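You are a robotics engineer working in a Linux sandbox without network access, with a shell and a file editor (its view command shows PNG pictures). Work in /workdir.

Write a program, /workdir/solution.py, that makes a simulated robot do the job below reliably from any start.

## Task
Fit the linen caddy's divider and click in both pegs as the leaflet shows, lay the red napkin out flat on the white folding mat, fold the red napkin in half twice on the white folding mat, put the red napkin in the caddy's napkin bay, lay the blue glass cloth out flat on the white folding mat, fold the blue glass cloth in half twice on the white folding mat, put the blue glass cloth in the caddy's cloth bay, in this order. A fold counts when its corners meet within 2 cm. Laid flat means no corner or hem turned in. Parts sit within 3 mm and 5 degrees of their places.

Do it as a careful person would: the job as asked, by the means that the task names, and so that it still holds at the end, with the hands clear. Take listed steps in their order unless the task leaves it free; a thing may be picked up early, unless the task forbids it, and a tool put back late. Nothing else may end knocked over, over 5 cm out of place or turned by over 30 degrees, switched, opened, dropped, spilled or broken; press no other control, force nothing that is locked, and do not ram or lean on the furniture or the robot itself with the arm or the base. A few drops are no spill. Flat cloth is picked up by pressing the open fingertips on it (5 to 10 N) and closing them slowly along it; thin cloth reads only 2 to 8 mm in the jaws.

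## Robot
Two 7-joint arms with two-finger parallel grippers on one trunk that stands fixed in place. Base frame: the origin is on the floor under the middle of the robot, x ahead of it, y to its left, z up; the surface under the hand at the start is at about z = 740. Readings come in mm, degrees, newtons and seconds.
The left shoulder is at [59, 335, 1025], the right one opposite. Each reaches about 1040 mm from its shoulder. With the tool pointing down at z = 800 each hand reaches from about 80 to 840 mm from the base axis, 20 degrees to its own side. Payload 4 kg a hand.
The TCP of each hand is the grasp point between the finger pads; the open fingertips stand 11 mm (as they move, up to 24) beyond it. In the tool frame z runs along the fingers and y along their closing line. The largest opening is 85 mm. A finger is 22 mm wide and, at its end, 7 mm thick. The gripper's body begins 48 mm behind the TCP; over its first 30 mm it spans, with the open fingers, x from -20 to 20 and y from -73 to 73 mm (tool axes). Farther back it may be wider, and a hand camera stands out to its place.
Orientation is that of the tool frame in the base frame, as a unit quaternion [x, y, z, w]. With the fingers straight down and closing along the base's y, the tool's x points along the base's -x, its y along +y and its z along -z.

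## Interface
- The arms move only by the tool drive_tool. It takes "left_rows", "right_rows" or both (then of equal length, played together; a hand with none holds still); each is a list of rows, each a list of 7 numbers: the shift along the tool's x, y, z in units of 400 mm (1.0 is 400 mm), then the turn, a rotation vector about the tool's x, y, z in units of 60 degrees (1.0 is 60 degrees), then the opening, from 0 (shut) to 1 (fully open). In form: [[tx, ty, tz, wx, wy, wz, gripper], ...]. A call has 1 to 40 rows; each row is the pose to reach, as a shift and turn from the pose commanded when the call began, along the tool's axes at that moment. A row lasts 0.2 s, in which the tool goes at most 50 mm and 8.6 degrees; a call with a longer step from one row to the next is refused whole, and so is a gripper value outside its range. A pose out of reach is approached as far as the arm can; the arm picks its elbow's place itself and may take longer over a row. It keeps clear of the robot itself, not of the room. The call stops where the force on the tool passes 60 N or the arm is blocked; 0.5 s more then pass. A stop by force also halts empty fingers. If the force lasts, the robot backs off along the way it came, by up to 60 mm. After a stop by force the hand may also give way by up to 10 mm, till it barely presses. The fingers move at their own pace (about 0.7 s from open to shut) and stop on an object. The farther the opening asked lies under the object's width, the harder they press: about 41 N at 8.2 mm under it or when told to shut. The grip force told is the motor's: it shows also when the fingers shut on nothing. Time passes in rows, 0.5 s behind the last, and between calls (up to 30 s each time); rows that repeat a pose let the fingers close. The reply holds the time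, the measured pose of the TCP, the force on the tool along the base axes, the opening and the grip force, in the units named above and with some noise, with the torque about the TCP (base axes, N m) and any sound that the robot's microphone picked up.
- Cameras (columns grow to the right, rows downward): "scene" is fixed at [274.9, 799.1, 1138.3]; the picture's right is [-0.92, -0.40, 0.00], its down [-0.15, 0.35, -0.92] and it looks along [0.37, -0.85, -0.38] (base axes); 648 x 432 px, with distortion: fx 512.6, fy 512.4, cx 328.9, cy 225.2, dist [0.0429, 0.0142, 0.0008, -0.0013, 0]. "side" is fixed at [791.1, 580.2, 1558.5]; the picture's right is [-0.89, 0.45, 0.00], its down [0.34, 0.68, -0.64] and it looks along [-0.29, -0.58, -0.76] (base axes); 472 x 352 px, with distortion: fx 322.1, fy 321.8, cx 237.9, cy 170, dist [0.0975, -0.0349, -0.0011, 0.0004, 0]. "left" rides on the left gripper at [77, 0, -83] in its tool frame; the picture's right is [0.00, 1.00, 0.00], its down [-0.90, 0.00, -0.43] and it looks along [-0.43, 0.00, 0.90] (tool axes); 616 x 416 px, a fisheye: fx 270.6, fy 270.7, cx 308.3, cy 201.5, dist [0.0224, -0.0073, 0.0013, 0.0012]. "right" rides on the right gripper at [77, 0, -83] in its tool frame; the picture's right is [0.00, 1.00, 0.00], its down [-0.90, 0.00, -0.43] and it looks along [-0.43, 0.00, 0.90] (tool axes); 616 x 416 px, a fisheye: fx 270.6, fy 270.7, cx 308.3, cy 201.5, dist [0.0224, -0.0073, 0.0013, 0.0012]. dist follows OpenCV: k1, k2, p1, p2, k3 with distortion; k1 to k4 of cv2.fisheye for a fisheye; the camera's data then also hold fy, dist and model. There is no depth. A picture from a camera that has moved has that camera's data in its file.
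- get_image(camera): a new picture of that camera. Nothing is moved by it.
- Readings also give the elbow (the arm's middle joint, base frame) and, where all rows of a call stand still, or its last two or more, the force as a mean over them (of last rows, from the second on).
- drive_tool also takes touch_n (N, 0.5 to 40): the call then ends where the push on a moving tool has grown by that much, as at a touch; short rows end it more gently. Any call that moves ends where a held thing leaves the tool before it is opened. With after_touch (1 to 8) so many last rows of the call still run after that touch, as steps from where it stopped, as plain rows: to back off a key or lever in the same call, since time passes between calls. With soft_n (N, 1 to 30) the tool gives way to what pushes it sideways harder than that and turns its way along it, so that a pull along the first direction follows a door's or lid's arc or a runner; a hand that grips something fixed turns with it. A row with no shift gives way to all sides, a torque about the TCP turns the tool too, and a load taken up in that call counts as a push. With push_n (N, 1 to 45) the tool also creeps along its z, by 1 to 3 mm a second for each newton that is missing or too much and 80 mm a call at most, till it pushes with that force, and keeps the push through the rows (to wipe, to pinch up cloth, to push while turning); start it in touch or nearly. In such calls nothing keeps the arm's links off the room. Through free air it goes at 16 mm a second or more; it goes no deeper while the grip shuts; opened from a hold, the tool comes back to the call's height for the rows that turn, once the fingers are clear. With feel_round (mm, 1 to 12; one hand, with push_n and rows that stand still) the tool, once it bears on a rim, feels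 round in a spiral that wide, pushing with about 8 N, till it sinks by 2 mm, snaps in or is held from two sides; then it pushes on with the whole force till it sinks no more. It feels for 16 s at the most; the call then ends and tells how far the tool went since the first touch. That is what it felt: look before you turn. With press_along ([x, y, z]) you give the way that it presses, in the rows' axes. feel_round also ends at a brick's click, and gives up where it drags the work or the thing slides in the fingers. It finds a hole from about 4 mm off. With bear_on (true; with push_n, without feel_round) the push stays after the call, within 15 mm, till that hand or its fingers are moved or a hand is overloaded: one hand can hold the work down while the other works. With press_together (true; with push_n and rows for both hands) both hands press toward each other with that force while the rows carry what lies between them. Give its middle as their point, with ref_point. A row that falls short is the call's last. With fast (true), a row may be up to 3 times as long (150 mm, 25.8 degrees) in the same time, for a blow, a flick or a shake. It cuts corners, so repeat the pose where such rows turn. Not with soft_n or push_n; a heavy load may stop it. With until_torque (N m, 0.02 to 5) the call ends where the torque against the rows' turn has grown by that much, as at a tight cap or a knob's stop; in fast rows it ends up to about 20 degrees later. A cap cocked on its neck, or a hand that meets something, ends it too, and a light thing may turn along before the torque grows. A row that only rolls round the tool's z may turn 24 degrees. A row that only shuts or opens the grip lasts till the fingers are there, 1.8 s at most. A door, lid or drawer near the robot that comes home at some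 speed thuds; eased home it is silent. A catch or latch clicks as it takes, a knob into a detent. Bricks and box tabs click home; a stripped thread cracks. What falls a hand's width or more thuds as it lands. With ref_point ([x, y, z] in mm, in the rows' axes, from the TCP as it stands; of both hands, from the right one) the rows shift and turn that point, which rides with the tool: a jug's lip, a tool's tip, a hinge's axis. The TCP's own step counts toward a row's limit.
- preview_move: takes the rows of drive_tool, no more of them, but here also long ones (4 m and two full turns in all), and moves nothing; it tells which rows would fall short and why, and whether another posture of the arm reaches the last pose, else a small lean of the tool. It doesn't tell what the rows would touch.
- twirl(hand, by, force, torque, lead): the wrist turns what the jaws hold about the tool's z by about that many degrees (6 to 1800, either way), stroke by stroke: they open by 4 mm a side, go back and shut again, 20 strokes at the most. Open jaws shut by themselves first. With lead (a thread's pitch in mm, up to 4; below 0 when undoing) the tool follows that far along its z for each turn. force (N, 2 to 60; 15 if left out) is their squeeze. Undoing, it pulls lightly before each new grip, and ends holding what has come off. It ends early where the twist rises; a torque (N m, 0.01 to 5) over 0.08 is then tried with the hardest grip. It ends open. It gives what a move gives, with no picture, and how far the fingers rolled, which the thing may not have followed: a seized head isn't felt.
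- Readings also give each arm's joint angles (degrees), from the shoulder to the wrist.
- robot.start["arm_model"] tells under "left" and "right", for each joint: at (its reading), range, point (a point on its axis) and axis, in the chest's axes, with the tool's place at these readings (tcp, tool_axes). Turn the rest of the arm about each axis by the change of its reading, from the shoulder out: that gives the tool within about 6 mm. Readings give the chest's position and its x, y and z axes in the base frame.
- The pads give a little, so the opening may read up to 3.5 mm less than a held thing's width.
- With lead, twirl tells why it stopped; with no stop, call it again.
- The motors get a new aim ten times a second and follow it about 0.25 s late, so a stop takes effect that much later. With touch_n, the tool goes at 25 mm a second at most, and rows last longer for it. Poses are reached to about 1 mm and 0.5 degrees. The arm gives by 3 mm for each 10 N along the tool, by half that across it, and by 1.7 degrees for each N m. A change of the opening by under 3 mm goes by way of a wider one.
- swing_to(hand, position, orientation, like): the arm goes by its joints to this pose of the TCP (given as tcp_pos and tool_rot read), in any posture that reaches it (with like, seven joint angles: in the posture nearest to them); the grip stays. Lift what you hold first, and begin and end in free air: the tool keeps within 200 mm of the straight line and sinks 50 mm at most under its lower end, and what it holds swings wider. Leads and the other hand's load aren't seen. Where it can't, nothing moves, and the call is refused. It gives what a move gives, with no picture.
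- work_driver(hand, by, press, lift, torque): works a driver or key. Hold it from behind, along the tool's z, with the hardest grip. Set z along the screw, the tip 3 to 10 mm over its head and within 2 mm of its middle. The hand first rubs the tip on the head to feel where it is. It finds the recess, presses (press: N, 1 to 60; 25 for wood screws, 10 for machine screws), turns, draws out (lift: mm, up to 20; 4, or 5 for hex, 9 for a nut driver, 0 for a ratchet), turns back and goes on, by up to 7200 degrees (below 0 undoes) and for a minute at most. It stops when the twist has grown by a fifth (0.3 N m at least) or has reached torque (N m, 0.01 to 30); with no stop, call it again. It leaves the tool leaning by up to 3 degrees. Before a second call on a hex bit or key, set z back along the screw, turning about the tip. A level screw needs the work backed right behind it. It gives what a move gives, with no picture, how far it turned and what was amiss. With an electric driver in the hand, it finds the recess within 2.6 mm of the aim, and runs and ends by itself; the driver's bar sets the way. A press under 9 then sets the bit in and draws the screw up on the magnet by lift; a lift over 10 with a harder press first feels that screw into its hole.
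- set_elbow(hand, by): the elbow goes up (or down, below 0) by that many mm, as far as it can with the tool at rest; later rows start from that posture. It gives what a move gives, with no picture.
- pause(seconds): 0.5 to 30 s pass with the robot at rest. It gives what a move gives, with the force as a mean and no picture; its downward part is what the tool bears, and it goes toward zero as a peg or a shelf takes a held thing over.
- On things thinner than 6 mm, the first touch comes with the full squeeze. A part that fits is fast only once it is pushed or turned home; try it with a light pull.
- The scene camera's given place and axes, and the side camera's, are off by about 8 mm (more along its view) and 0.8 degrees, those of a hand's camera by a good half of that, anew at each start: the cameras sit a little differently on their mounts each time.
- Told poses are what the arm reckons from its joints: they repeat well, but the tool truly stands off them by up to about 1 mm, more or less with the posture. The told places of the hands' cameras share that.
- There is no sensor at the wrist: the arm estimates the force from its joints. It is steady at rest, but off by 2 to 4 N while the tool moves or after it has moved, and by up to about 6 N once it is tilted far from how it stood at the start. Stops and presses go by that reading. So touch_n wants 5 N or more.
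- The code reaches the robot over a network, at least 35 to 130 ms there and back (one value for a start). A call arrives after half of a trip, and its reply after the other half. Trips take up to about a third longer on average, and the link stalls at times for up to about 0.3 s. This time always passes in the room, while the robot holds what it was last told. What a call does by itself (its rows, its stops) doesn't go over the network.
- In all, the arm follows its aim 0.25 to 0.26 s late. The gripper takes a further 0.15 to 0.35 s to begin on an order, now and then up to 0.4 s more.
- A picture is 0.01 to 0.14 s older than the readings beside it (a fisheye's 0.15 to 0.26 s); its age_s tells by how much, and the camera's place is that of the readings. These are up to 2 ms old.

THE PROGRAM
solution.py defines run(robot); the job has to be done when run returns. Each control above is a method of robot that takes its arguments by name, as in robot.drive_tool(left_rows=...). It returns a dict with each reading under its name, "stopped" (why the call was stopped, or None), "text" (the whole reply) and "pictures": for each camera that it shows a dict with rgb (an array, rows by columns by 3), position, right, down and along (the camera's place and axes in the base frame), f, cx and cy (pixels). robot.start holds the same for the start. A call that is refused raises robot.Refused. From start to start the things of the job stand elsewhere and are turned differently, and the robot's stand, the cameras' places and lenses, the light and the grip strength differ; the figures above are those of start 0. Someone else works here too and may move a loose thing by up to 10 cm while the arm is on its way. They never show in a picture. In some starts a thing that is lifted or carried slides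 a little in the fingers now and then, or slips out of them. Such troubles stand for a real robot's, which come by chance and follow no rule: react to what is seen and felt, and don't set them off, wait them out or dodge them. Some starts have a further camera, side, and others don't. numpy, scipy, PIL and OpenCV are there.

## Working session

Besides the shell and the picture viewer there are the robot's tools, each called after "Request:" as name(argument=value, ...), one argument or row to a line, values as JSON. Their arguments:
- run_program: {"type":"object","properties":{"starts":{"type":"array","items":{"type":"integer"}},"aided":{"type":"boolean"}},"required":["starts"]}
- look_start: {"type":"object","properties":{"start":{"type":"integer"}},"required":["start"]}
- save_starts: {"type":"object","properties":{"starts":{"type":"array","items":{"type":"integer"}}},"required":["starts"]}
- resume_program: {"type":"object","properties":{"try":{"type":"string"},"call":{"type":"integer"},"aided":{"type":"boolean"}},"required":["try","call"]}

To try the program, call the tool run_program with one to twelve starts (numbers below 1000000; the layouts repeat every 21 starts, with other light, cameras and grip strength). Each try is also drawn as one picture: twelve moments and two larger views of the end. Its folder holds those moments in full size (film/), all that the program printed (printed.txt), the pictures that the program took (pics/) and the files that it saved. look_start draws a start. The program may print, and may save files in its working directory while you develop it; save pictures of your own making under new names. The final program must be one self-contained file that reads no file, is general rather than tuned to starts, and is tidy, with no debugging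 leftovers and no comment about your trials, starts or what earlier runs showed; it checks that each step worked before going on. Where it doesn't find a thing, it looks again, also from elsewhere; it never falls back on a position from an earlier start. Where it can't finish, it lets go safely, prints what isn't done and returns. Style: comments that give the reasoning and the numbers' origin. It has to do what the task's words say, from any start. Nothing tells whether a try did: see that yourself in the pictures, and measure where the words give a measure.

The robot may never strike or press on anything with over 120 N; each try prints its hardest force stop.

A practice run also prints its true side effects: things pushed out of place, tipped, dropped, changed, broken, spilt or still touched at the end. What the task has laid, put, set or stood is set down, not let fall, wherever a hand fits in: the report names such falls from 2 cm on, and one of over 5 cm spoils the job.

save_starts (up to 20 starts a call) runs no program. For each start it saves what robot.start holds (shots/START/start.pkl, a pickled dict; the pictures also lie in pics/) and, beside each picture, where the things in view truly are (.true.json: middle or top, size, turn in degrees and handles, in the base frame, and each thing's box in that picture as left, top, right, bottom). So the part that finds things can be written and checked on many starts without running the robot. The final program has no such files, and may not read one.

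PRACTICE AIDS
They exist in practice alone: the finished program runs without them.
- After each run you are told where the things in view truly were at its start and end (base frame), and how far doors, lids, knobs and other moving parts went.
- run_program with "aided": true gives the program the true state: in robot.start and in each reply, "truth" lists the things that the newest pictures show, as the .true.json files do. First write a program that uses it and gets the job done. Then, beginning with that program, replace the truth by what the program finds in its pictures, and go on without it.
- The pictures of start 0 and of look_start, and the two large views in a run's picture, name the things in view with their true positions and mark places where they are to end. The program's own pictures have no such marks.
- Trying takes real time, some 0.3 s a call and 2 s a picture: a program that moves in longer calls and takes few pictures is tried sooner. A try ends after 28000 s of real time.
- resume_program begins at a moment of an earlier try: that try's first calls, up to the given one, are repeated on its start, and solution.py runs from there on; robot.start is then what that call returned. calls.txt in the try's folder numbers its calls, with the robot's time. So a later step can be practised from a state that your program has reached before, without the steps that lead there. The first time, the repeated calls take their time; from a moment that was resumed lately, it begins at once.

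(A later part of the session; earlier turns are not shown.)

```bash
cd /workdir; for d in runs/073*; do echo == $d; sed -n '/FLAT/,$p' $d/log.txt | grep -v "CHECKPOINT\|TRUTH\|LOOK\|^   q \|ways\|share\|elbow" | cut -c1-230; done | head -230
```

```text
== runs/073_start2520
  FLAT t230 [[-141, -157, 5], [154, -157, 7], [155, 138, 7], [-125, 126, 12]] top 13 d [295, 295, 280, 283, 417, 397] open 0.98
  fold options [(28.0, 'rl')] -180
 MOVE fold [32, 32] [('c1', 0, 0, 'z7'), ('c2', -5, 0, 'z7')]
  pinched [('r', 'W32', 'lean-3', 1.2), ('l', 'W32', 'lean0', 1.6)]  r:c1[-1, -1, 7] l:c2[1, 0, 14]
  over pitch [19, 19] lean [-11, -19]  r:c1[0, 0, 6] r:c0[7, 14, 0] l:c3[-3, -1, -7] l:c2[0, 0, 15]
   held t268 l(ahead 12 in 2 z 26/8) r(ahead -4 in 11 z 17/5)
   laid t271 l(ahead 21 in -9 z 9/6) r(ahead 2 in 9 z 4/4)
  smoothed -21 [('l', 'lean0', 'z-1.7', 69.6, [3.0, -3.0, 9.0]), ('r', 'lean0', 'z-1.9', 71.2, [1.0, 2.0, 6.0])] 
  (left the tool, going on)
   smoothed t287 l(ahead 24 in -17 z 6/6) r(ahead 6 in 7 z 3/3)
ONCE t=292 sides [143, 299, 145, 291] l(ahead 24 in -17 z 6/6) r(ahead 6 in 7 z 3/3) top 20
   overs [[2.0, 2.0], [10.0, 5.0]]
   nudged [[13, -4], [0, -4]] -> [[0, 0, 0], [0, -3, 0], [9, -3, 6], [-1, 1, 1]]
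ONCE t=306 sides [140, 296, 145, 291] l(ahead 14 in -13 z 12/7) r(ahead 6 in 4 z 3/3) top 17
   overs [[1.0, 2.0], [2.0, 3.0]]
  fold options [(36.0, 'lr'), (110.0, 'rl')] -90
 MOVE fold [32, 40] [('c2', 0, 0, 'z12'), ('c3', 103, -75, 'z7')]
  pinched [('l', 'W32', 'lean0', 1.2)]  l:c2[1, 0, 1] l:c3[0, 7, -10]
  left behind? 0.69 of 45 [0 0 1 5 5 5 5 5 5]  l:c2[0, 0, 1] l:c3[10, 33, -29]
  smoothed -21 [('l', 'lean0', 'z-1.6', 71.6, [1.0, -3.0, 8.0]), ('r', 'lean0', 'z-1.9', 71.6, [3.0, 4.0, 7.0])] 
   smoothed t344 SPREAD 3d 302 L2-4 [[-4, 7], [-302, 6], [-284, -12]] z [3, 2, 10, 4]
ONCE t=349 sides [145, 300, 143, 293] l(ahead 18 in -18 z 10/4) r(ahead 7 in 4 z 2/3) top 17
   overs [[3.0, 2.0], [6.0, 6.0]]
   nudged [[9, -5], [0, -5]] -> [[0, 0, 0], [1, -3, 1], [3, -5, 1], [1, 0, 0]]
ONCE t=363 sides [140, 295, 145, 292] l(ahead 16 in -13 z 11/4) r(ahead 6 in 1 z 3/3) top 17
   overs [[2.0, 3.0], [3.0, 2.0]]
  fold options [(37.0, 'lr'), (110.0, 'rl')] -90
 MOVE fold [32, 40] [('c2', 0, -1, 'z11'), ('c3', 103, -72, 'z4')]
  pinched [('l', 'W32', 'lean3', 1.6)]  l:c2[1, 1, 8] l:c3[-2, 6, -6]
  left behind? 0.76 of 45 [0 0 4 5 5 5 5 5 5]  l:c2[2, 0, 9]
  smoothed -21 [('l', 'lean0', 'z-1.9', 69.6, [2.0, -3.0, 9.0]), ('r', 'lean0', 'z-1.6', 70.8, [2.0, 3.0, 7.0])] 
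  (left the tool, going on)
   smoothed t404 SPREAD 3d 305 L2-4 [[-11, 15], [-305, 12], [-285, -13]] z [2, 1, 3, 6]
ONCE t=409 sides [144, 306, 142, 289] l(ahead 25 in -20 z 3/6) r(ahead 15 in 11 z 1/2) top 21
   overs [[11.0, 2.0], [12.0, 8.0]]
   nudged [[15, -7], [14, -7]] -> [[0, 0, 0], [11, -7, 1], [9, -5, 8], [0, -1, -2]]
ONCE t=424 sides [143, 300, 140, 288] l(ahead 16 in -16 z 11/4) r(ahead 4 in 4 z 2/2) top 17
   overs [[-0.0, 3.0], [4.0, 5.0]]
   nudged [[0, -4], [0, -4]] -> [[0, 0, 1], [0, -3, 1], [-3, -4, -1], [0, 0, 0]]
ONCE t=437 sides [144, 295, 143, 293] l(ahead 19 in -12 z 10/4) r(ahead 4 in 1 z 3/3) top 17
   overs [[-1.0, 3.0], [7.0, 2.0]]
   nudged [[10, -1]] -> [[0, 0, -1], [0, 1, -1], [3, 2, 2], [0, 0, 0]]
ONCE t=451 sides [142, 297, 143, 294] l(ahead 16 in -14 z 12/4) r(ahead 4 in 2 z 2/2) top 17
   overs [[-0.0, 2.0], [4.0, 3.0]]
  fold options [(38.0, 'lr'), (111.0, 'rl')] -90
 MOVE fold [32, 40] [('c2', 0, 0, 'z12'), ('c3', 103, -71, 'z4')]
  pinched [('l', 'W32', 'lean3', 1.6)]  l:c3[-1, 4, -4] l:c2[-1, 0, 9]
  left behind? 0.73 of 45 [0 0 3 5 5 5 5 5 5]  l:c2[0, 0, 10]
  smoothed -21 [('l', 'lean0', 'z-2.1', 70.8, [5.0, -3.0, 9.0]), ('r', 'lean0', 'z-1.8', 71.6, [2.0, 1.0, 7.0])] 
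   smoothed t489 SPREAD 3d 310 L2-4 [[-14, 13], [-310, 14], [-285, -13]] z [2, 1, 3, 5]
ONCE t=494 sides [146, 307, 138, 288] l(ahead 27 in -25 z 3/5) r(ahead 13 in 14 z 1/2) top 24
   overs [[8.0, 2.0], [13.0, 11.0]]
   nudged [[16, -10], [11, -10]] -> [[0, 0, 0], [10, -9, 2], [11, -7, 8], [0, 0, -1]]
ONCE t=508 sides [141, 299, 139, 288] l(ahead 16 in -18 z 11/4) r(ahead 3 in 5 z 3/2) top 18
   overs [[-1.0, 2.0], [4.0, 7.0]]
   nudged [[0, -6], [0, -6]] -> [[0, 0, 0], [1, -4, 0], [-5, -5, 0], [0, 0, 0]]
ONCE t=522 sides [142, 295, 143, 292] l(ahead 21 in -13 z 11/4) r(ahead 2 in 1 z 3/2) top 17
   overs [[-2.0, 4.0], [8.0, 1.0]]
   nudged [[11, 0]] -> [[0, 0, 0], [0, 1, 0], [7, 3, 1], [0, 0, 0]]
ONCE t=536 sides [137, 295, 144, 293] l(ahead 14 in -16 z 12/4) r(ahead 2 in 2 z 3/2) top 17
   overs [[-2.0, 3.0], [2.0, 3.0]]
  fold options [(39.0, 'lr'), (111.0, 'rl')] -90
 MOVE fold [32, 40] [('c2', 0, 0, 'z12'), ('c3', 101, -70, 'z4')]
  pinched [('l', 'W32', 'lean3', 1.6)]  l:c2[2, 0, 5] l:c3[0, 5, -6]
  left behind? 0.78 of 45 [0 0 5 5 5 5 5 5 5]  l:c2[2, 0, 4]
SETBACK the fingers catch only one layer
== runs/073_start2542
  FLAT t235 [[143, -153, 10], [-126, -149, 22], [-127, 153, 1], [143, 149, 6]] top 22 d [269, 302, 270, 302, 408, 401] open 0.99
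  fold options [(65.0, 'lr')] 0
 MOVE fold [32, 32] [('c2', -3, 2, 'z1'), ('c1', 5, -1, 'z22')]
  pinched [('l', 'W32', 'lean-4', 2.2), ('r', 'W32', 'lean-15', 2.2)]  l:c2[0, 0, -2] r:c1[-3, -1, 22]
  over pitch [19, 19] lean [-12, -15]  l:c2[-2, 1, -3] l:c3[-1, -13, -6] r:c0[7, -19, 6] r:c1[-4, 0, 22]
   held t269 l(ahead -9 in 8 z 9/1) r(ahead -4 in 12 z 33/9)
   laid t272 l(ahead -1 in -1 z 16/2) r(ahead 13 in 5 z 2/9)
  smoothed -18 [('l', 'lean-7', 'z-1.5', 71.6, [-3.0, -3.0, 9.0]), ('r', 'lean0', 'z-1.9', 72.0, [-5.0, 4.0, 9.0])] 
   smoothed t286 l(ahead 1 in -5 z 13/3) r(ahead 14 in 4 z 2/9)
ONCE t=291 sides [134, 302, 136, 310] l(ahead 1 in -5 z 13/3) r(ahead 14 in 4 z 2/9) top 17
   overs [[6.0, 4.0], [12.0, 3.0]]
   nudged [[-9, 2], [-15, 2]] -> [[0, 0, 0], [0, 0, 0], [0, 0, 0], [0, 0, 0]]
ONCE t=305 sides [134, 303, 138, 309] l(ahead 1 in -5 z 13/3) r(ahead 14 in 4 z 2/9) top 17
   overs [[6.0, 4.0], [12.0, 3.0]]
   nudged [[-9, 2], [-15, 2]] -> [[0, 0, 0], [0, 0, 0], [0, 0, 0], [0, 0, 0]]
ONCE t=319 sides [133, 303, 136, 309] l(ahead 1 in -5 z 13/3) r(ahead 14 in 4 z 2/9) top 17
   overs [[6.0, 4.0], [12.0, 3.0]]
   nudged [[-9, 2], [-15, 2]] -> [[0, -1, -1], [-10, 0, 3], [0, -1, 0], [0, 0, 0]]
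ONCE t=333 sides [136, 303, 121, 308] l(ahead 1 in -4 z 13/3) r(ahead 4 in 5 z 5/8) top 17
   overs [[6.0, 4.0], [3.0, 3.0]]
  fold options [(794.0, 'lr'), (82.0, 'rl')] 90
 MOVE fold [32, 40] [('c0', 0, 0, 'z8'), ('c0', 84, -88, 'z8')]
  pinched [('r', 'W32', 'lean-7', 2.2)]  r:c0[-1, 5, -1] r:c1[6, 1, 1]
  left behind? 0.98 of 45 [5 5 5 5 5 5 5 5 4]  r:c1[7, 0, 0]
  smoothed -18 [('l', 'lean-7', 'z-1.6', 71.6, [-2.0, -1.0, 9.0]), ('r', 'lean0', 'z-1.5', 72.4, [-4.0, 4.0, 8.0])] 
   smoothed t372 SPREAD 3d 305 L2-4 [[0, 13], [-301, 0], [-305, -1]] z [2, 11, 1, 7]
ONCE t=377 sides [132, 310, 126, 307] l(ahead 13 in -0 z 11/2) r(ahead 1 in 4 z 1/7) top 16
   overs [[14.0, -1.0], [10.0, 3.0]]
   nudged [[-17, 2], [-13, 2]] -> [[0, 0, 0], [0, 0, 0], [0, 0, 0], [0, 0, 0]]
ONCE t=391 sides [133, 308, 129, 306] l(ahead 13 in -0 z 11/2) r(ahead 1 in 4 z 1/7) top 16
   overs [[14.0, -0.0], [10.0, 3.0]]
   nudged [[-17, 2], [-13, 2]] -> [[-1, 0, 1], [1, 0, 0], [-2, 0, 0], [0, 0, 0]]
ONCE t=405 sides [130, 309, 126, 307] l(ahead 11 in -0 z 11/2) r(ahead 3 in 4 z 1/8) top 16
   overs [[12.0, -0.0], [10.0, 3.0]]
   nudged [[-15, 2], [-13, 2]] -> [[-1, -2, -1], [-2, -3, 3], [1, 0, -1], [0, 0, 0]]
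ONCE t=419 sides [131, 308, 118, 307] l(ahead 12 in -0 z 10/2) r(ahead 2 in 3 z 4/7) top 16
   overs [[12.0, -1.0], [5.0, 3.0]]
  fold options [(751.0, 'lr'), (44.0, 'rl')] 90
 MOVE fold [32, 40] [('c1', 0, 0, 'z4'), ('c0', 85, -88, 'z7')]
  pinched [('r', 'W32', 'lean0', 2.5)]  r:c1[-4, 1, 3] r:c0[-5, 4, -2]
  left behind? 0.98 of 45 [5 5 5 5 5 5 5 5 4]  r:c1[-4, 1, 3]
  smoothed -18 [('l', 'lean-7', 'z-1.8', 72.0, [-2.0, -3.0, 9.0]), ('r', 'lean0', 'z-1.9', 72.4, [-4.0, 3.0, 9.0])] 
   smoothed t456 SPREAD 3d 308 L2-4 [[-7, 20], [-308, 0], [-306, -3]] z [3, 6, 1, 5]
ONCE t=461 sides [310, 129, 313, 141] l(ahead 20 in 7 z 6/3) r(ahead 3 in -2 z 1/5) top 17
   overs [[18.0, -1.0], [10.0, 10.0]]
   nudged [[-21, 9], [-13, 9]] -> [[0, 0, 0], [-2, 0, 0], [0, 0, 0], [0, 0, 0]]
ONCE t=476 sides [310, 125, 313, 142] l(ahead 20 in 7 z 6/3) r(ahead 1 in -2 z 1/5) top 18
   overs [[18.0, -2.0], [7.0, 9.0]]
   nudged [[-21, 8], [-10, 8]] -> [[0, -1, 0], [-9, -1, 4], [0, 0, 0], [0, 0, 0]]
ONCE t=490 sides [312, 114, 308, 141] l(ahead 20 in 7 z 6/3) r(ahead -8 in -3 z 5/5) top 20
   overs [[18.0, -2.0], [-1.0, 6.0]]
   nudged [[-21, 5], [0, 5]] -> [[0, -1, 0], [4, 0, 0], [0, 0, 1], [0, 0, 1]]
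ONCE t=504 sides [313, 118, 309, 141] l(ahead 20 in 7 z 7/4) r(ahead -4 in -2 z 5/5) top 18
   overs [[18.0, -2.0], [2.0, 7.0]]
  fold options [(927.0, 'lr'), (54.0, 'rl')] 90
 MOVE fold [32, 40] [('c0', 0, 0, 'z5'), ('c1', 82, -87, 'z5')]
  pinched [('r', 'W32', 'lean-3', 2.9)]  r:c1[-3, 1, 2] r:c0[2, 5, -2]
  left behind? 0.87 of 45 [5 5 5 5 5 5 4 3 2]  r:c1[-3, 0, 2]
  smoothed -18 [('l', 'lean-7', 'z-2.1', 72.0, [-3.0, -3.0, 8.0]), ('r', 'lean0', 'z-1.6', 72.4, [-4.0, 4.0, 9.0])] 
   smoothed t541 SPREAD 3d 309 L2-4 [[-10, 30], [-309, -3], [-306, -2]] z [3, 6, 1, 4]
ONCE t=546 sides [313, 123, 317, 147] l(ahead 30 in 10 z 6/3) r(ahead -1 in -3 z 1/4) top 17
   overs [[27.0, -4.0], [6.0, 13.0]]
   nudged [[-30, 12], [-9, 12]] -> [[0, 0, 1], [-2, -1, 0], [0, 0, -1], [0, 0, 0]]
ONCE t=561 sides [312, 119, 313, 146] l(ahead 30 in 10 z 5/3) r(ahead -3 in -4 z 1/5) top 18
   overs [[27.0, -3.0], [5.0, 11.0]]
   nudged [[-30, 10], [0, 10]] -> [[0, 0, 0], [1, 1, 0], [-7, 3, 0], [0, 0, 0]]
ONCE t=576 sides [313, 124, 312, 142] l(ahead 23 in 7 z 5/3) r(ahead -2 in -3 z 1/5) top 18
   overs [[20.0, -2.0], [5.0, 11.0]]
   nudged [[-23, 10], [-8, 10]] -> [[0, 0, 1], [1, 1, 0], [-6, 2, 3], [1, 0, -2]]
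ONCE t=591 sides [137, 311, 126, 310] l(ahead 16 in 5 z 8/1) r(ahead -1 in -2 z 1/6) top 18
   overs [[15.0, -2.0], [6.0, 10.0]]
  fold options [(688.0, 'lr'), (34.0, 'rl')] 90
 MOVE fold [32, 40] [('c1', 3, 1, 'z1'), ('c1', 86, -88, 'z1')]
  pinched [('r', 'W32', 'lean0', 2.5)]  r:c1[-3, 1, 1] r:c0[2, 22, -4]
  left behind? 1.00 of 45 [5 5 5 5 5 5 5 5 5]  r:c1[-2, 0, 1]
SETBACK the fingers catch only one layer
== runs/073_start2565
  FLAT t226 [[155, -166, 1], [150, 131, 14], [-143, 141, 1], [-134, -144, 24]] top 24 d [297, 293, 286, 290, 427, 395] open 1.0
  fold options [(40.0, 'lr')] 180
 MOVE fold [32, 32] [('c1', 3, 0, 'z14'), ('c0', -3, 0, 'z1')]
  pinched [('l', 'W32', 'lean0', 1.6), ('r', 'W32', 'lean0', 0.0)]  l:c1[0, 0, 16] r:c0[0, 3, -1]
  pinched [('r', 'W41', 'lean0', 1.6)]  r:c0[3, 0, 5]
  over pitch [5, -5] lean [-16, 4]  l:c1[-1, 0, 16] l:c2[1, 16, -7] r:c0[2, 1, 6] r:c3[-6, -16, -8]
   held t267 l(ahead -7 in 13 z 25/1) r(ahead -7 in 18 z 14/1)
   laid t270 l(ahead 6 in 1 z 9/1) r(ahead 18 in 5 z 5/9)
  smoothed -16 [('l', 'lean0', 'z-1.4', 70.7, [3.0, -2.0, 6.0]), ('r', 'lean-7', 'z-2.5', 71.6, [1.0, 0.0, 7.0])] 
   smoothed t284 l(ahead 9 in 0 z 8/1) r(ahead 18 in 3 z 1/6)
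ONCE t=289 sides [294, 146, 298, 139] l(ahead 9 in 0 z 8/1) r(ahead 18 in 3 z 1/6) top 16
   overs [[10.0, 1.0], [22.0, 2.0]]
   nudged [[13, 1], [25, 1]] -> [[7, -2, 0], [-1, -2, 0], [0, 0, 0], [0, -1, -3]]
ONCE t=303 sides [292, 141, 296, 140] l(ahead 10 in 2 z 8/1) r(ahead 11 in 2 z 1/3) top 17
   overs [[12.0, -0.0], [13.0, 4.0]]
   nudged [[15, 3], [16, 3]] -> [[1, -1, 0], [0, 0, 0], [0, 0, 0], [0, 0, 0]]
ONCE t=317 sides [292, 141, 295, 139] l(ahead 10 in 2 z 8/1) r(ahead 10 in 1 z 1/3) top 17
   overs [[12.0, -0.0], [12.0, 4.0]]
   nudged [[15, 3], [15, 3]] -> [[0, 0, 0], [0, -1, 0], [0, 0, 0], [0, 0, 0]]
ONCE t=331 sides [141, 293, 139, 295] l(ahead 10 in 3 z 8/1) r(ahead 10 in 1 z 1/3) top 17
   overs [[12.0, -0.0], [10.0, 4.0]]
  fold options [(38.0, 'lr'), (146.0, 'rl')] 90
 MOVE fold [32, 40] [('c0', 0, 1, 'z1'), ('c3', 85, 88, 'z3')]
  pinched [('l', 'W32', 'lean0', 2.4)]  l:c0[8, 0, 2] l:c3[-6, -14, 2]
  left behind? 0.60 of 45 [0 0 0 2 5 5 5 5 5]  l:c0[8, 0, 1]
  smoothed -16 [('l', 'lean0', 'z-1.9', 71.3, [2.0, -2.0, 6.0]), ('r', 'lean-7', 'z-2.1', 70.7, [4.0, 2.0, 8.0])] 
   smoothed t373 SPREAD 3d 301 L2-4 [[-14, 26], [-299, 36], [-297, -3]] z [1, 4, -1, 6]
ONCE t=378 sides [308, 159, 293, 149] l(ahead 26 in 14 z 4/1) r(ahead 39 in -2 z -1/6) top 15
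   overs [[27.0, 1.0], [37.0, 7.0]]
   nudged [[30, 6], [40, 6]] -> [[30, -1, 2], [0, 0, 3], [-1, 0, 0], [0, 0, 0]]
ONCE t=393 sides [151, 300, 130, 293] l(ahead 25 in 14 z 7/1) r(ahead 9 in -3 z 1/6) top 26
   overs [[27.0, 1.0], [9.0, 8.0]]
   nudged [[30, 7], [12, 7]] -> [[2, 1, 0], [0, 0, 0], [0, 0, 0], [0, 0, 0]]
ONCE t=408 sides [152, 298, 128, 293] l(ahead 25 in 14 z 7/1) r(ahead 7 in -2 z 1/6) top 28
   overs [[27.0, -0.0], [6.0, 7.0]]
   nudged [[30, 6], [9, 6]] -> [[1, -1, 0], [0, 0, 0], [0, 0, 0], [0, 0, 0]]
ONCE t=422 sides [152, 301, 126, 293] l(ahead 25 in 14 z 7/1) r(ahead 6 in -3 z 1/6) top 28
   overs [[27.0, 1.0], [6.0, 8.0]]
SETBACK the corners of the first fold don't meet
== runs/073_start2587
  FLAT t243 [[156, -161, 5], [-105, -151, 23], [-117, 153, 1], [155, 145, 12]] top 23 d [261, 305, 272, 306, 416, 394] open 0.99
  fold options [(18.0, 'lr')] 180
 MOVE fold [32, 32] [('c3', 2, 1, 'z12'), ('c0', -1, 0, 'z5')]
  pinched [('l', 'W32', 'lean0', 1.8), ('r', 'W32', 'lean0', 1.0)]  l:c3[2, 0, 14] r:c0[-1, 0, 1]
  pinched [('r', 'W41', 'lean0', 1.8)]  r:c0[1, 1, 12]
  over pitch [19, 19] lean [-19, -12]  l:c3[3, 0, 14] l:c2[3, 18, -5] r:c0[1, 0, 12] r:c1[3, 11, 4]
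   held t286 l(ahead -3 in 12 z 24/1) r(ahead -6 in 6 z 23/12)
   laid t290 l(ahead 8 in 6 z 1/1) r(ahead 7 in -0 z 5/5)
  smoothed -20 [('l', 'lean-4', 'z-0.9', 70.7, [3.0, 1.0, 7.0]), ('r', 'lean0', 'z-1.3', 70.7, [1.0, 2.0, 7.0])] 
   smoothed t299 l(ahead 16 in 6 z 1/1) r(ahead 18 in -0 z 1/6)
ONCE t=305 sides [303, 135, 311, 131] l(ahead 16 in 6 z 1/1) r(ahead 18 in -0 z 1/6) top 17
   overs [[16.0, 0.0], [22.0, 2.0]]
   nudged [[19, 1], [25, 1]] -> [[16, 1, 2], [-1, -1, -3], [0, 0, 0], [0, -1, 0]]
ONCE t=320 sides [130, 303, 117, 312] l(ahead 16 in 7 z 1/1) r(ahead 1 in 2 z 3/3) top 19
   overs [[17.0, 0.0], [7.0, 2.0]]
   nudged [[20, 1], [10, 1]] -> [[10, -4, 1], [1, 1, 4], [0, 0, 0], [-1, 0, 0]]
ONCE t=334 sides [131, 305, 119, 312] l(ahead 17 in 7 z 1/1) r(ahead -8 in -3 z 4/7) top 24
   overs [[17.0, 0.0], [5.0, 5.0]]
   nudged [[20, 4], [0, 4]] -> [[-1, 2, 0], [0, 0, 0], [0, 0, 0], [9, 2, 0]]
ONCE t=349 sides [127, 302, 121, 308] l(ahead 8 in 5 z 1/1) r(ahead -7 in -1 z 4/7) top 24
   overs [[9.0, -1.0], [5.0, 3.0]]
  fold options [(303.0, 'lr'), (inf, 'rl')] 90
SETBACK the arms would not reach
== runs/073_start2609
  FLAT t277 [[-141, 155, 1], [150, 145, 1], [158, -145, 1], [-140, -137, 1]] top 10 d [291, 290, 298, 292, 423, 404] open 0.99
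  fold options [(36.0, 'lr')] 180
 MOVE fold [32, 32] [('c1', 4, 0, 'z1'), ('c2', -2, -1, 'z1')]
  pinched [('l', 'W32', 'lean4', 2.0), ('r', 'W32', 'lean0', 0.0)]  l:c1[-2, 0, -2] r:c2[-1, -22, -7]
  pinched [('r', 'W41', 'lean0', 1.6)]  r:c2[-3, 0, 0]
  over pitch [19, 20] lean [-15, -8]  l:c1[0, -1, -1] l:c0[-2, 16, -6] r:c2[-3, 0, 0] r:c3[3, 17, -3]
   held t318 l(ahead -8 in 12 z 11/1) r(ahead -6 in 15 z 10/1)
   laid t322 l(ahead -6 in 7 z 9/1) r(ahead 5 in 6 z 12/1)
  smoothed -20 [('l', 'lean-3', 'z-2.2', 71.6, [1.0, -2.0, 5.0]), ('r', 'lean0', 'z-2.0', 71.6, [2.0, 2.0, 8.0])] 
   smoothed t330 l(ahead 2 in 0 z 10/1) r(ahead 13 in -1 z 9/1)
ONCE t=336 sides [295, 148, 298, 143] l(ahead 2 in 0 z 10/1) r(ahead 13 in -1 z 9/1) top 14
   overs [[4.0, 4.0], [13.0, 2.0]]
   nudged [[16, 0]] -> [[0, 0, 0], [0, -1, 0], [8, -1, -1], [-1, -1, 0]]
ONCE t=348 sides [297, 139, 298, 143] l(ahead 2 in 1 z 10/1) r(ahead 4 in -1 z 8/1) top 14
   overs [[4.0, 3.0], [6.0, 3.0]]
   nudged [[9, 2]] -> [[0, 0, 0], [0, 0, 0], [1, 0, 1], [0, 0, 0]]
ONCE t=359 sides [297, 140, 296, 144] l(ahead 2 in 1 z 10/1) r(ahead 3 in -1 z 9/1) top 14
   overs [[4.0, 3.0], [4.0, 3.0]]
  fold options [(67.0, 'lr'), (757.0, 'rl')] 90
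 MOVE fold [32, 40] [('c2', 1, 1, 'z9'), ('c3', 108, 85, 'z1')]
  pinched [('l', 'W32', 'lean-3', 1.6)]  l:c2[0, 0, 4] l:c3[3, -21, -10]
```

```bash
cd /workdir; cat src/85_fold.py; cat src/88_stow.py; cat dev/e73.py
```

```text
# ---------------------------------------------------------------- folding
# A corner is named by its `ways`: the outward directions of its two edges, the fold's direction first.

def corner_of(outline, ways):
    """Where the outermost edges within 32 mm of a corner would meet."""
    corner = outline.box[np.argmax(outline.box @ sum(ways))]
    for _ in range(3):
        local = (outline.rim - corner) @ np.transpose(ways)
        corner = corner + sum(way * max(local[(np.abs(local[:, 1 - k] + 16) < 16) & (np.abs(local[:, k]) < 70), k], default=0)
                              for k, way in enumerate(ways))
    return corner


def corner_grip(bench, outline, ways, width):
    """A pinch on a corner, along its diagonal."""
    corner, inward = corner_of(outline, ways), -unit(sum(ways))
    near = outline.rim[length(np.cross(outline.rim - corner, inward)) < 11]
    return edge_grip(bench, corner + min((near - corner) @ inward, default=0) * inward, inward, width, 9, width * np.radians(3))


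def peeling_course(bench, grip, roll=0):
    """A pinch on several layers, and a lift that bares the mat below them. Only upright does it catch the lowest."""
    return [pinch_station(bench, grip._replace(care=0.6)),
            Station([at(anchor(grip) + 30 * grip.inward, MAT_TOP + 40)], grip.inward, -8, 0.29, 0, roll)]


def peel(bench, colour, hand, grip, poses):
    """Carry out a peeling course. If a layer stays behind, the others are laid back and the result is False."""
    bot = bench.bot
    pinch(bench, {hand: grip}, poses, P['press2'])
    bot.go({hand: poses[hand][1:2]}, step=25, rest=2)
    below = grip.edge + grid(np.arange(12, 29, 2), np.arange(-4, 5, 2)) @ np.array([grip.inward, np.cross(UP, grip.inward)])
    cam = bench.eyes.look(hand)
    seen = shown(cam, colour, below)
    print('  left behind? %.2f of %d' % ((seen > 0.5).mean(), np.isfinite(seen).sum()), (seen.reshape(9, 5) > 0.5).sum(1), in_jaws(bench, [hand]))  #DEV
    cv2.imwrite('behind%03d.jpg' % bot.state['time_s'], cam['rgb'][..., ::-1])  #DEV
    if (seen > 0.5).mean() < 0.3:
        return True
    place, axes, _ = poses[hand][0]
    bot.go({hand: [(place + 20 * UP + 14 * grip.inward, axes, None), (place + 7 * UP, axes, None)]}, step=25, rest=1)
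    release(bench, {hand: -grip.inward}, wipe=10)
    return False


def folding_course(grip, end, way, roll):
    """From above a pinch over to `end`, where the corner points along `way`."""
    start, swing = at(anchor(grip), MAT_TOP), wrap(bearing(way) - bearing(grip.inward))
    # The arc stays a tenth inside the half circle about the crease, so the lower half isn't lifted.
    return [Station([start + (end - start) * s + np.sin(np.pi * s) ** 0.8 * 0.45 * length(end - start) * UP],
                    turn(UP, s * swing) @ grip.inward, 20 * s * s - 3, 0.29, 0, roll)
            for s in np.arange(1, 8) / 8] + [release_station(end, way, 20, wipe=10)]


def halved(outline, way):
    """The outline that a fold along this way should leave."""
    side = np.cross(UP, way)
    ring = [corner_of(outline, (way, sign * side)) for sign in (1, -1)]
    ring += [(corner_of(outline, (way, sign * side)) + corner_of(outline, (-way, sign * side))) / 2 for sign in (-1, 1)]
    return Outline(np.concatenate([np.linspace(ring[k - 1], ring[k], 100, endpoint=False) for k in range(4)]), True)


def fold_options(bench, outline, way, side, second):
    """The ways to share a fold between the hands, as (cost, grips, poses, ways at the end).

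    The first grip is the one toward `side`, which for the second fold is the open side."""
    sides = np.outer((1, -1), side)
    widths, tucks, (ahead, aside) = P['second'] if second else P['first']
    grips = [corner_grip(bench, outline, (-way, each), width) for each, width in zip(sides, widths)]
    ways = unit(way + sides)
    ends = np.array([corner_of(outline, (way, each)) for each in sides]) - np.array(tucks)[:, None] * ways + ahead * way + aside * side
    # The cloth between the hands doesn't stretch.
    excess = unit(ends[1] - ends[0]) * max(length(ends[1] - ends[0]) - length(anchor(grips[1]) - anchor(grips[0])) - 8, 0)
    ends += np.outer((0, -1) if second else (0.5, -0.5), excess)
    # Half a cloth apart, the hands are too wide to stand upright, so they roll away from each other.
    rolls = 12 * second * np.cross(way, sides)[:, 2]
    courses = [[pinch_station(bench, grip)] + folding_course(grip, at(end, MAT_TOP + (P['level2'] if second else P['level1'])), along, roll)
               for grip, end, along, roll in zip(grips, ends, ways, rolls)]
    if second:
        # The open corner is taken first. Beside the crease one layer brings the other along, so that hand may lean.
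        peeling = peeling_course(bench, grips[0], 1.5 * rolls[0])
        courses[0][:2] = peeling + peeling[1:]
        courses[1][0] = courses[1][0]._replace(care=0.03)
    options = []
    for hands in itertools.permutations(HANDS):
        taken = dict(zip(hands, grips))
        if (taken['left'].edge - taken['right'].edge)[1] > -60:
            cost, poses = plan(bench, dict(zip(hands, courses)), facing_away(taken) if second else None)
            if second and poses:
                place, axes, _ = poses[hands[1]][0]
                poses[hands[1]].insert(0, (place - 70 * side + 25 * UP, axes, None))
            # A fold needs the whole sweep, to catch every layer and to keep the cloth in its place.
            options.append((cost + 30 * sum(grip.sweep < grip.width for grip in grips), taken, poses, dict(zip(hands, ways))))
    return options


def fold(bench, colour, outline, way, side, second):
    """Carry two corners over to the other two. The result is False if a layer stayed behind and nothing was folded."""
    bot, options = bench.bot, fold_options(bench, outline, way, side, second)
    print('  fold options', [(np.round(o[0]).item(), ''.join(h[0] for h in o[1])) for o in options], round(bearing(way)))  #DEV
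    _, grips, poses, ways = first_in_reach(bench, options, 250)
    mark(bench, 'fold', list(grips.values()), [g.sweep for g in grips.values()])  #DEV
    layers(bench, grips, way)  #DEV
    if second:
        one, other = grips
        if not peel(bench, colour, one, grips[one], poses):
            return False
        pinch(bench, {other: grips[other]}, {other: poses[other][1:]})
    else:
        pinch(bench, grips, poses)
    bot.go({h: poses[h][1 + second:] for h in grips}, step=25, rest=1)
    print('  over pitch %s lean %s' % ([round(np.degrees(np.arcsin(-bot.axes(h)[:, 2] @ ways[h]))) for h in grips], [round(lean_of(bot.axes(h))) for h in grips]), in_jaws(bench, grips))  #DEV
    stack(bench, 'held')  #DEV
    release(bench, ways, wipe=10)
    stack(bench, 'laid')  #DEV
    return True


def fold_ways(bench, colour, outline):
    """The directions of the two folds with which the arms find folding and stowing easiest."""
    x, y = bench.mat_axes.T[:2]
    best = np.inf, (-x, y)
    for first, second in itertools.product((-x, x), (y, -y)):
        half = halved(outline, first)
        costs = [min(option[0] for option in options) for options in (
            fold_options(bench, outline, first, second, False), fold_options(bench, half, second, first, True),
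            stow_options(bench, colour, halved(half, second), (second, first)))]
        print('   ways', round(bearing(first)), round(bearing(second)), np.round(costs).tolist())  #DEV
        if sum(costs) < best[0]:
            best = sum(costs), (first, second)
        if sum(costs) < 70:
            break
    return best[1]


def turn_down(bench, corners, layers):
    """Smooth the tips of some corners, given as (place, ways), of a cloth with so many layers."""
    smooth(bench, [(corner - 58 * unit(sum(ways)), unit(sum(ways))) for corner, ways in corners], layers)


def align(bench, colour, bases):
    """Slide the upper half back where the outline has grown past the lower half's corners, given as (place, ways).

    Returns the outline and the most that it still sticks out."""
    for attempt in range(P['aligns'] + 1):
        outline = see_cloth(bench, colour, (bases[0][0] + bases[1][0]) / 2 - 70 * bases[0][1][0])
        report(bench, 'ONCE', outline)  #DEV
        corners = [corner_of(outline, ways) for _, ways in bases]
        overs = np.array([np.array(ways) @ (corner - base) for corner, (base, ways) in zip(corners, bases)])
        print('   overs', overs.round().tolist())  #DEV
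        # What the upper half sticks out at one end, it falls short at the other. The first end may stick out a little.
        aside = np.maximum(overs[:, 1] - (4, 1), 0) @ [ways[1] for _, ways in bases]
        # The crease springs back by about 4 mm.
        shifts = [-aside - (over[0] + 3) * (over[0] > 5) * ways[0] for over, (_, ways) in zip(overs, bases)]
        if attempt == P['aligns'] or length(np.array(shifts)).max() < 4:
            return outline, overs.max()
        nudge(bench, [(at(corner - 34 * sum(ways), MAT_TOP), shift) for corner, (_, ways), shift in zip(corners, bases, shifts)
                      if length(shift) > 4], bases[0][1][0], 5)


def edges_at(cam, colour, corner, ways):
    """How far out each of a corner's two edges lies, along its last 45 mm."""
    steps = np.arange(-60, 30, 0.5)
    patch = np.nan_to_num(shown(cam, colour, corner + steps[:, None, None] * ways[0] + steps[:, None] * ways[1]), nan=1) > 0.5
    patch = cv2.morphologyEx(patch.astype(np.uint8), cv2.MORPH_CLOSE, cv2.getStructuringElement(cv2.MORPH_ELLIPSE, (25, 25)))
    return np.array([each[steps > -25][:, (steps > -45) & (steps < -5)].sum(0) / 2 - 25 for each in (patch, patch.T)])


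def draw_out(bench, colour, corner, ways, short):
    """Draw the upper layers out at a corner, along those of its ways where they may be short.

    The layers look alike, but the outline starts to follow the finger when the upper ones get there."""
    bot, point, outward = bench.bot, at(corner - 44 * sum(ways), MAT_TOP + 3), unit(sum(ways))
    options = []
    for hand, veer in itertools.product(HANDS, (0, -45, 45)):
        # The camera stands over the corner.
        station = Station([point, point + 30 * outward], turn(UP, veer - 90) @ outward, 0, 0.6, 2, 0, 0.02)
        cost, poses = plan(bench, {hand: [station]}, {hand: (1,)})
        options.append((cost + 0.1 * abs(veer), hand, poses[hand][0][1]))
    cost, hand, axes = min(options, key=lambda option: option[0])
    place, before = touching(point, axes), None
    approach(bench, {hand: (place, axes)})
    bot.drive({hand: [(place + rise * UP, axes, 0) for rise in (16, 7, 7, 7, 7)]}, push_n=P['drawF'])
    for _ in range(8):
        cam = bench.eyes.look(hand)
        edges = edges_at(cam, colour, corner, ways)
        before = edges if before is None else before
        grown = ndimage.median_filter(edges - before, (1, 15)).max(1)
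        short = short & (grown < 2.5)
        stack(bench, 'draw %s %s grown %s' % (hand[0], ((bot.place(hand) - place) @ np.transpose(ways)).round(), grown))  #DEV
        cv2.imwrite('draw%04d.jpg' % (10 * bot.state['time_s']), cam['rgb'][..., ::-1])  #DEV
        if not short.any():
            break
        bot.drive({hand: [(bot.place(hand) + step * short @ np.array(ways), axes, 0) for step in (2, 4, 4)]}, push_n=P['drawF'])
    lift_off(bench, [hand])
    stack(bench, 'drawn')  #DEV


def fold_twice(bench, colour, outline):
    """Returns the folded cloth's outline and the ways of its open corner."""
    first, second = fold_ways(bench, colour, outline)
    bases = [(corner_of(outline, ways), ways) for ways in ((first, second), (first, -second))]
    fold(bench, colour, outline, first, second, False)
    for _ in range(4):
        turn_down(bench, bases, 2)
        stack(bench, 'smoothed')  #DEV
        outline, apart = align(bench, colour, bases)
        checkpoint(bench, 'once')  #DEV
        if apart > 18 or outline.area > 0.6 * CLOTH_SIDES[colour].prod():
            raise Setback("the corners of the first fold don't meet")
        ways = second, first
        base = corner_of(outline, ways)
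        if fold(bench, colour, outline, second, first, True):
            break
    else:
        raise Setback('the fingers catch only one layer')
    turn_down(bench, [(base, ways)], 4)
    outline = see_cloth(bench, colour, base - 70 * sum(ways))
    report(bench, 'TWICE', outline)  #DEV
    over = np.array(ways) @ (corner_of(outline, ways) - base)
    print('   over', over.round().tolist())  #DEV
    draw_out(bench, colour, base, ways, over < 6)
    outline = see_cloth(bench, colour, base - 70 * sum(ways))
    report(bench, 'TWICE', outline)  #DEV
    print('   over', (np.array(ways) @ (corner_of(outline, ways) - base)).round().tolist())  #DEV
    bench.base = base  #DEV
    return outline, ways


# ---------------------------------------------------------------- into the bay

def stowing_course(bench, grip, end, way, hang):
    """Lift the folded cloth by its open corner, and draw it along `way` over the bay's walls so that it trails flat.

    `end` is where the fingertips get to on the floor, and `hang` the cloth's length below them."""
    # Stations are told along the pinch's inward way, which points back from the way that the cloth goes.
    start, swing = at(anchor(grip), MAT_TOP), wrap(bearing(-way) - bearing(grip.inward))
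    lifted, above = start + 0.55 * hang * grip.inward + (hang + 55) * UP, end - (hang + 70) * way + (hang + 55) * UP
    course = [Station([start + 75 * grip.inward + 120 * UP], grip.inward, -10, 0.29)]
    course += [Station([lifted + share * (above - lifted)], turn(UP, share * swing) @ grip.inward, -10, 0.29) for share in (0, 0.33, 0.67, 1)]
    return peeling_course(bench, grip) + course + [
        Station([end - back * way + rise * UP], -way, -10, firm, opening)
        for back, rise, firm, opening in ((hang + 35, hang + 25, 0.29, 0), (120, 150, 0.29, 0), (55, 85, 0.29, 0), (12, 40, 0.29, 0), (0, 9, 0.6, 16))]


def stow_options(bench, colour, outline, ways):
    """The ways to put a folded cloth in its bay, as (cost, grips, poses, the way of its open corner there)."""
    caddy, grip = bench.caddy, corner_grip(bench, outline, ways, P['stowW'])
    sides = np.ptp(outline.rim @ np.transpose(ways), axis=0)
    options = []
    for hand, sign in itertools.product(HANDS, (1, -1)):
        way = unit(caddy.y + sign * caddy.x)
        reach = length(sides) / 2 - (grip.sweep - grip.outside)
        cost, poses = plan(bench, {hand: stowing_course(bench, grip, caddy.bay(colour) + reach * way, way, reach + length(sides) / 2)})
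        # Coming from the caddy's end, the cloth isn't drawn over the divider.
        over_divider = way @ (caddy.bay(colour) - caddy.middle) > 0
        options.append((cost + 8 * over_divider + 0.05 * angle(way, -grip.inward), {hand: grip}, poses, way))
    return options


def stow(bench, colour, outline, ways):
    """Put the folded cloth in its bay. Held together, its corners can't drift apart on the way."""
    bot = bench.bot
    for _ in range(3):
        options = stow_options(bench, colour, outline, ways)
        print('  stow options', [round(o[0]) for o in options])  #DEV
        _, grips, poses, way = first_in_reach(bench, options, 250)
        (hand, grip), = grips.items()
        mark(bench, 'stow', [grip], [grip.sweep, bearing(way)])  #DEV
        if peel(bench, colour, hand, grip, poses):
            break
        turn_down(bench, [(corner_of(outline, ways), ways)], 4)
        outline = see_cloth(bench, colour, outline.middle)
        report(bench, 'TWICE', outline)  #DEV
    else:
        raise Setback("the fingers don't catch every layer")
    bot.go({hand: poses[hand][2:7]}, step=28, rest=4)
    stack(bench, 'hanging'); print(in_jaws(bench, [hand])); snap(bench, 'hang', ('scene',))  #DEV
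    bot.go({hand: poses[hand][7:]}, step=20, rest=2)
    stack(bench, 'down'); snap(bench, 'down', ('scene',))  #DEV
    release(bench, {hand: way}, wipe=6)
import traceback
def setup(robot):
    bench=Bench(robot); bench.survey(); bot=bench.bot
    allt={x['name']:x for x in list(robot.start['truth'])+list(bench.bot.state['truth'])}
    t=allt.get('parts holder') or allt['caddy divider']; c=np.array(t['centre']); a=heading(t['yaw'])
    if t['name']!='parts holder': c=c-[17,0,0]
    bench.holder=[(c-75*a,c+75*a,35,HOLDER_TOP),(c+[17,0,0]-94*a,c+[17,0,0]+94*a,12,804)]
    for n,x in allt.items():
        if 'peg' in n:
            p=np.array(x['centre'])
            if np.all(np.abs(p-bench.mat)[:2]<205):
                h='left' if p[1]>bench.mat[1] else 'right'; bench.alone(h)
                place,axes=bot.arm[h].easy(at(p,748),0,TIP)
                bot.travel({h:(place+45*UP,axes,60)}); bot.go({h:[(place,axes,60),(place,axes,0)]},rest=3)
                try: bot.travel({h:(*bot.arm[h].easy(np.array([bench.mat[0]-80,bench.mat[1]+480 if h=='left' else -720,790]),0,TIP),None)})
                except Setback: pass
                bot.go({h:[(None,None,60)]},rest=1); bot.move(h,bot.place(h)+80*UP)
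            else: MASKS.append(p)
    return bench
def rest_of(bench, colour, outline):
    outline, ways = fold_twice(bench, colour, outline)
    if START() // 21 % 3 == 0:
        nudge(bench, [(at(bench.base - 30 * sum(ways), MAT_TOP + 3), -12 * sum(ways))], ways[0], 5); stack(bench, 'pushed')
        draw_out(bench, colour, bench.base, ways, np.array([True, True]))
        outline = see_cloth(bench, colour, bench.base - 70 * sum(ways)); report(bench, 'TWICE', outline)
    stow(bench, colour, outline, ways); stack(bench, 'free')
    outline = see_cloth(bench, colour, bench.caddy.bay(colour)); report(bench, 'STOWED', outline)
def run(robot):
    bench = setup(robot); k = START() // 21
    colour = 'blue' if k % 2 else 'red'; bench.colour = colour
    if colour == 'blue': P['drag_x'] = 90
    P.update(until=340, stowW=(38, 32, 44, 38)[k // 2 % 4])
    print(colour, P['stowW'])
    try:
        outline = lay_flat(bench, colour, bench.on_mat(0, -350)); checkpoint(bench, 'flat'); cs(bench, 'FLAT')
        rest_of(bench, colour, outline)
    except Setback as e: print('SETBACK', e)
    except Exception: print(traceback.format_exc())
```

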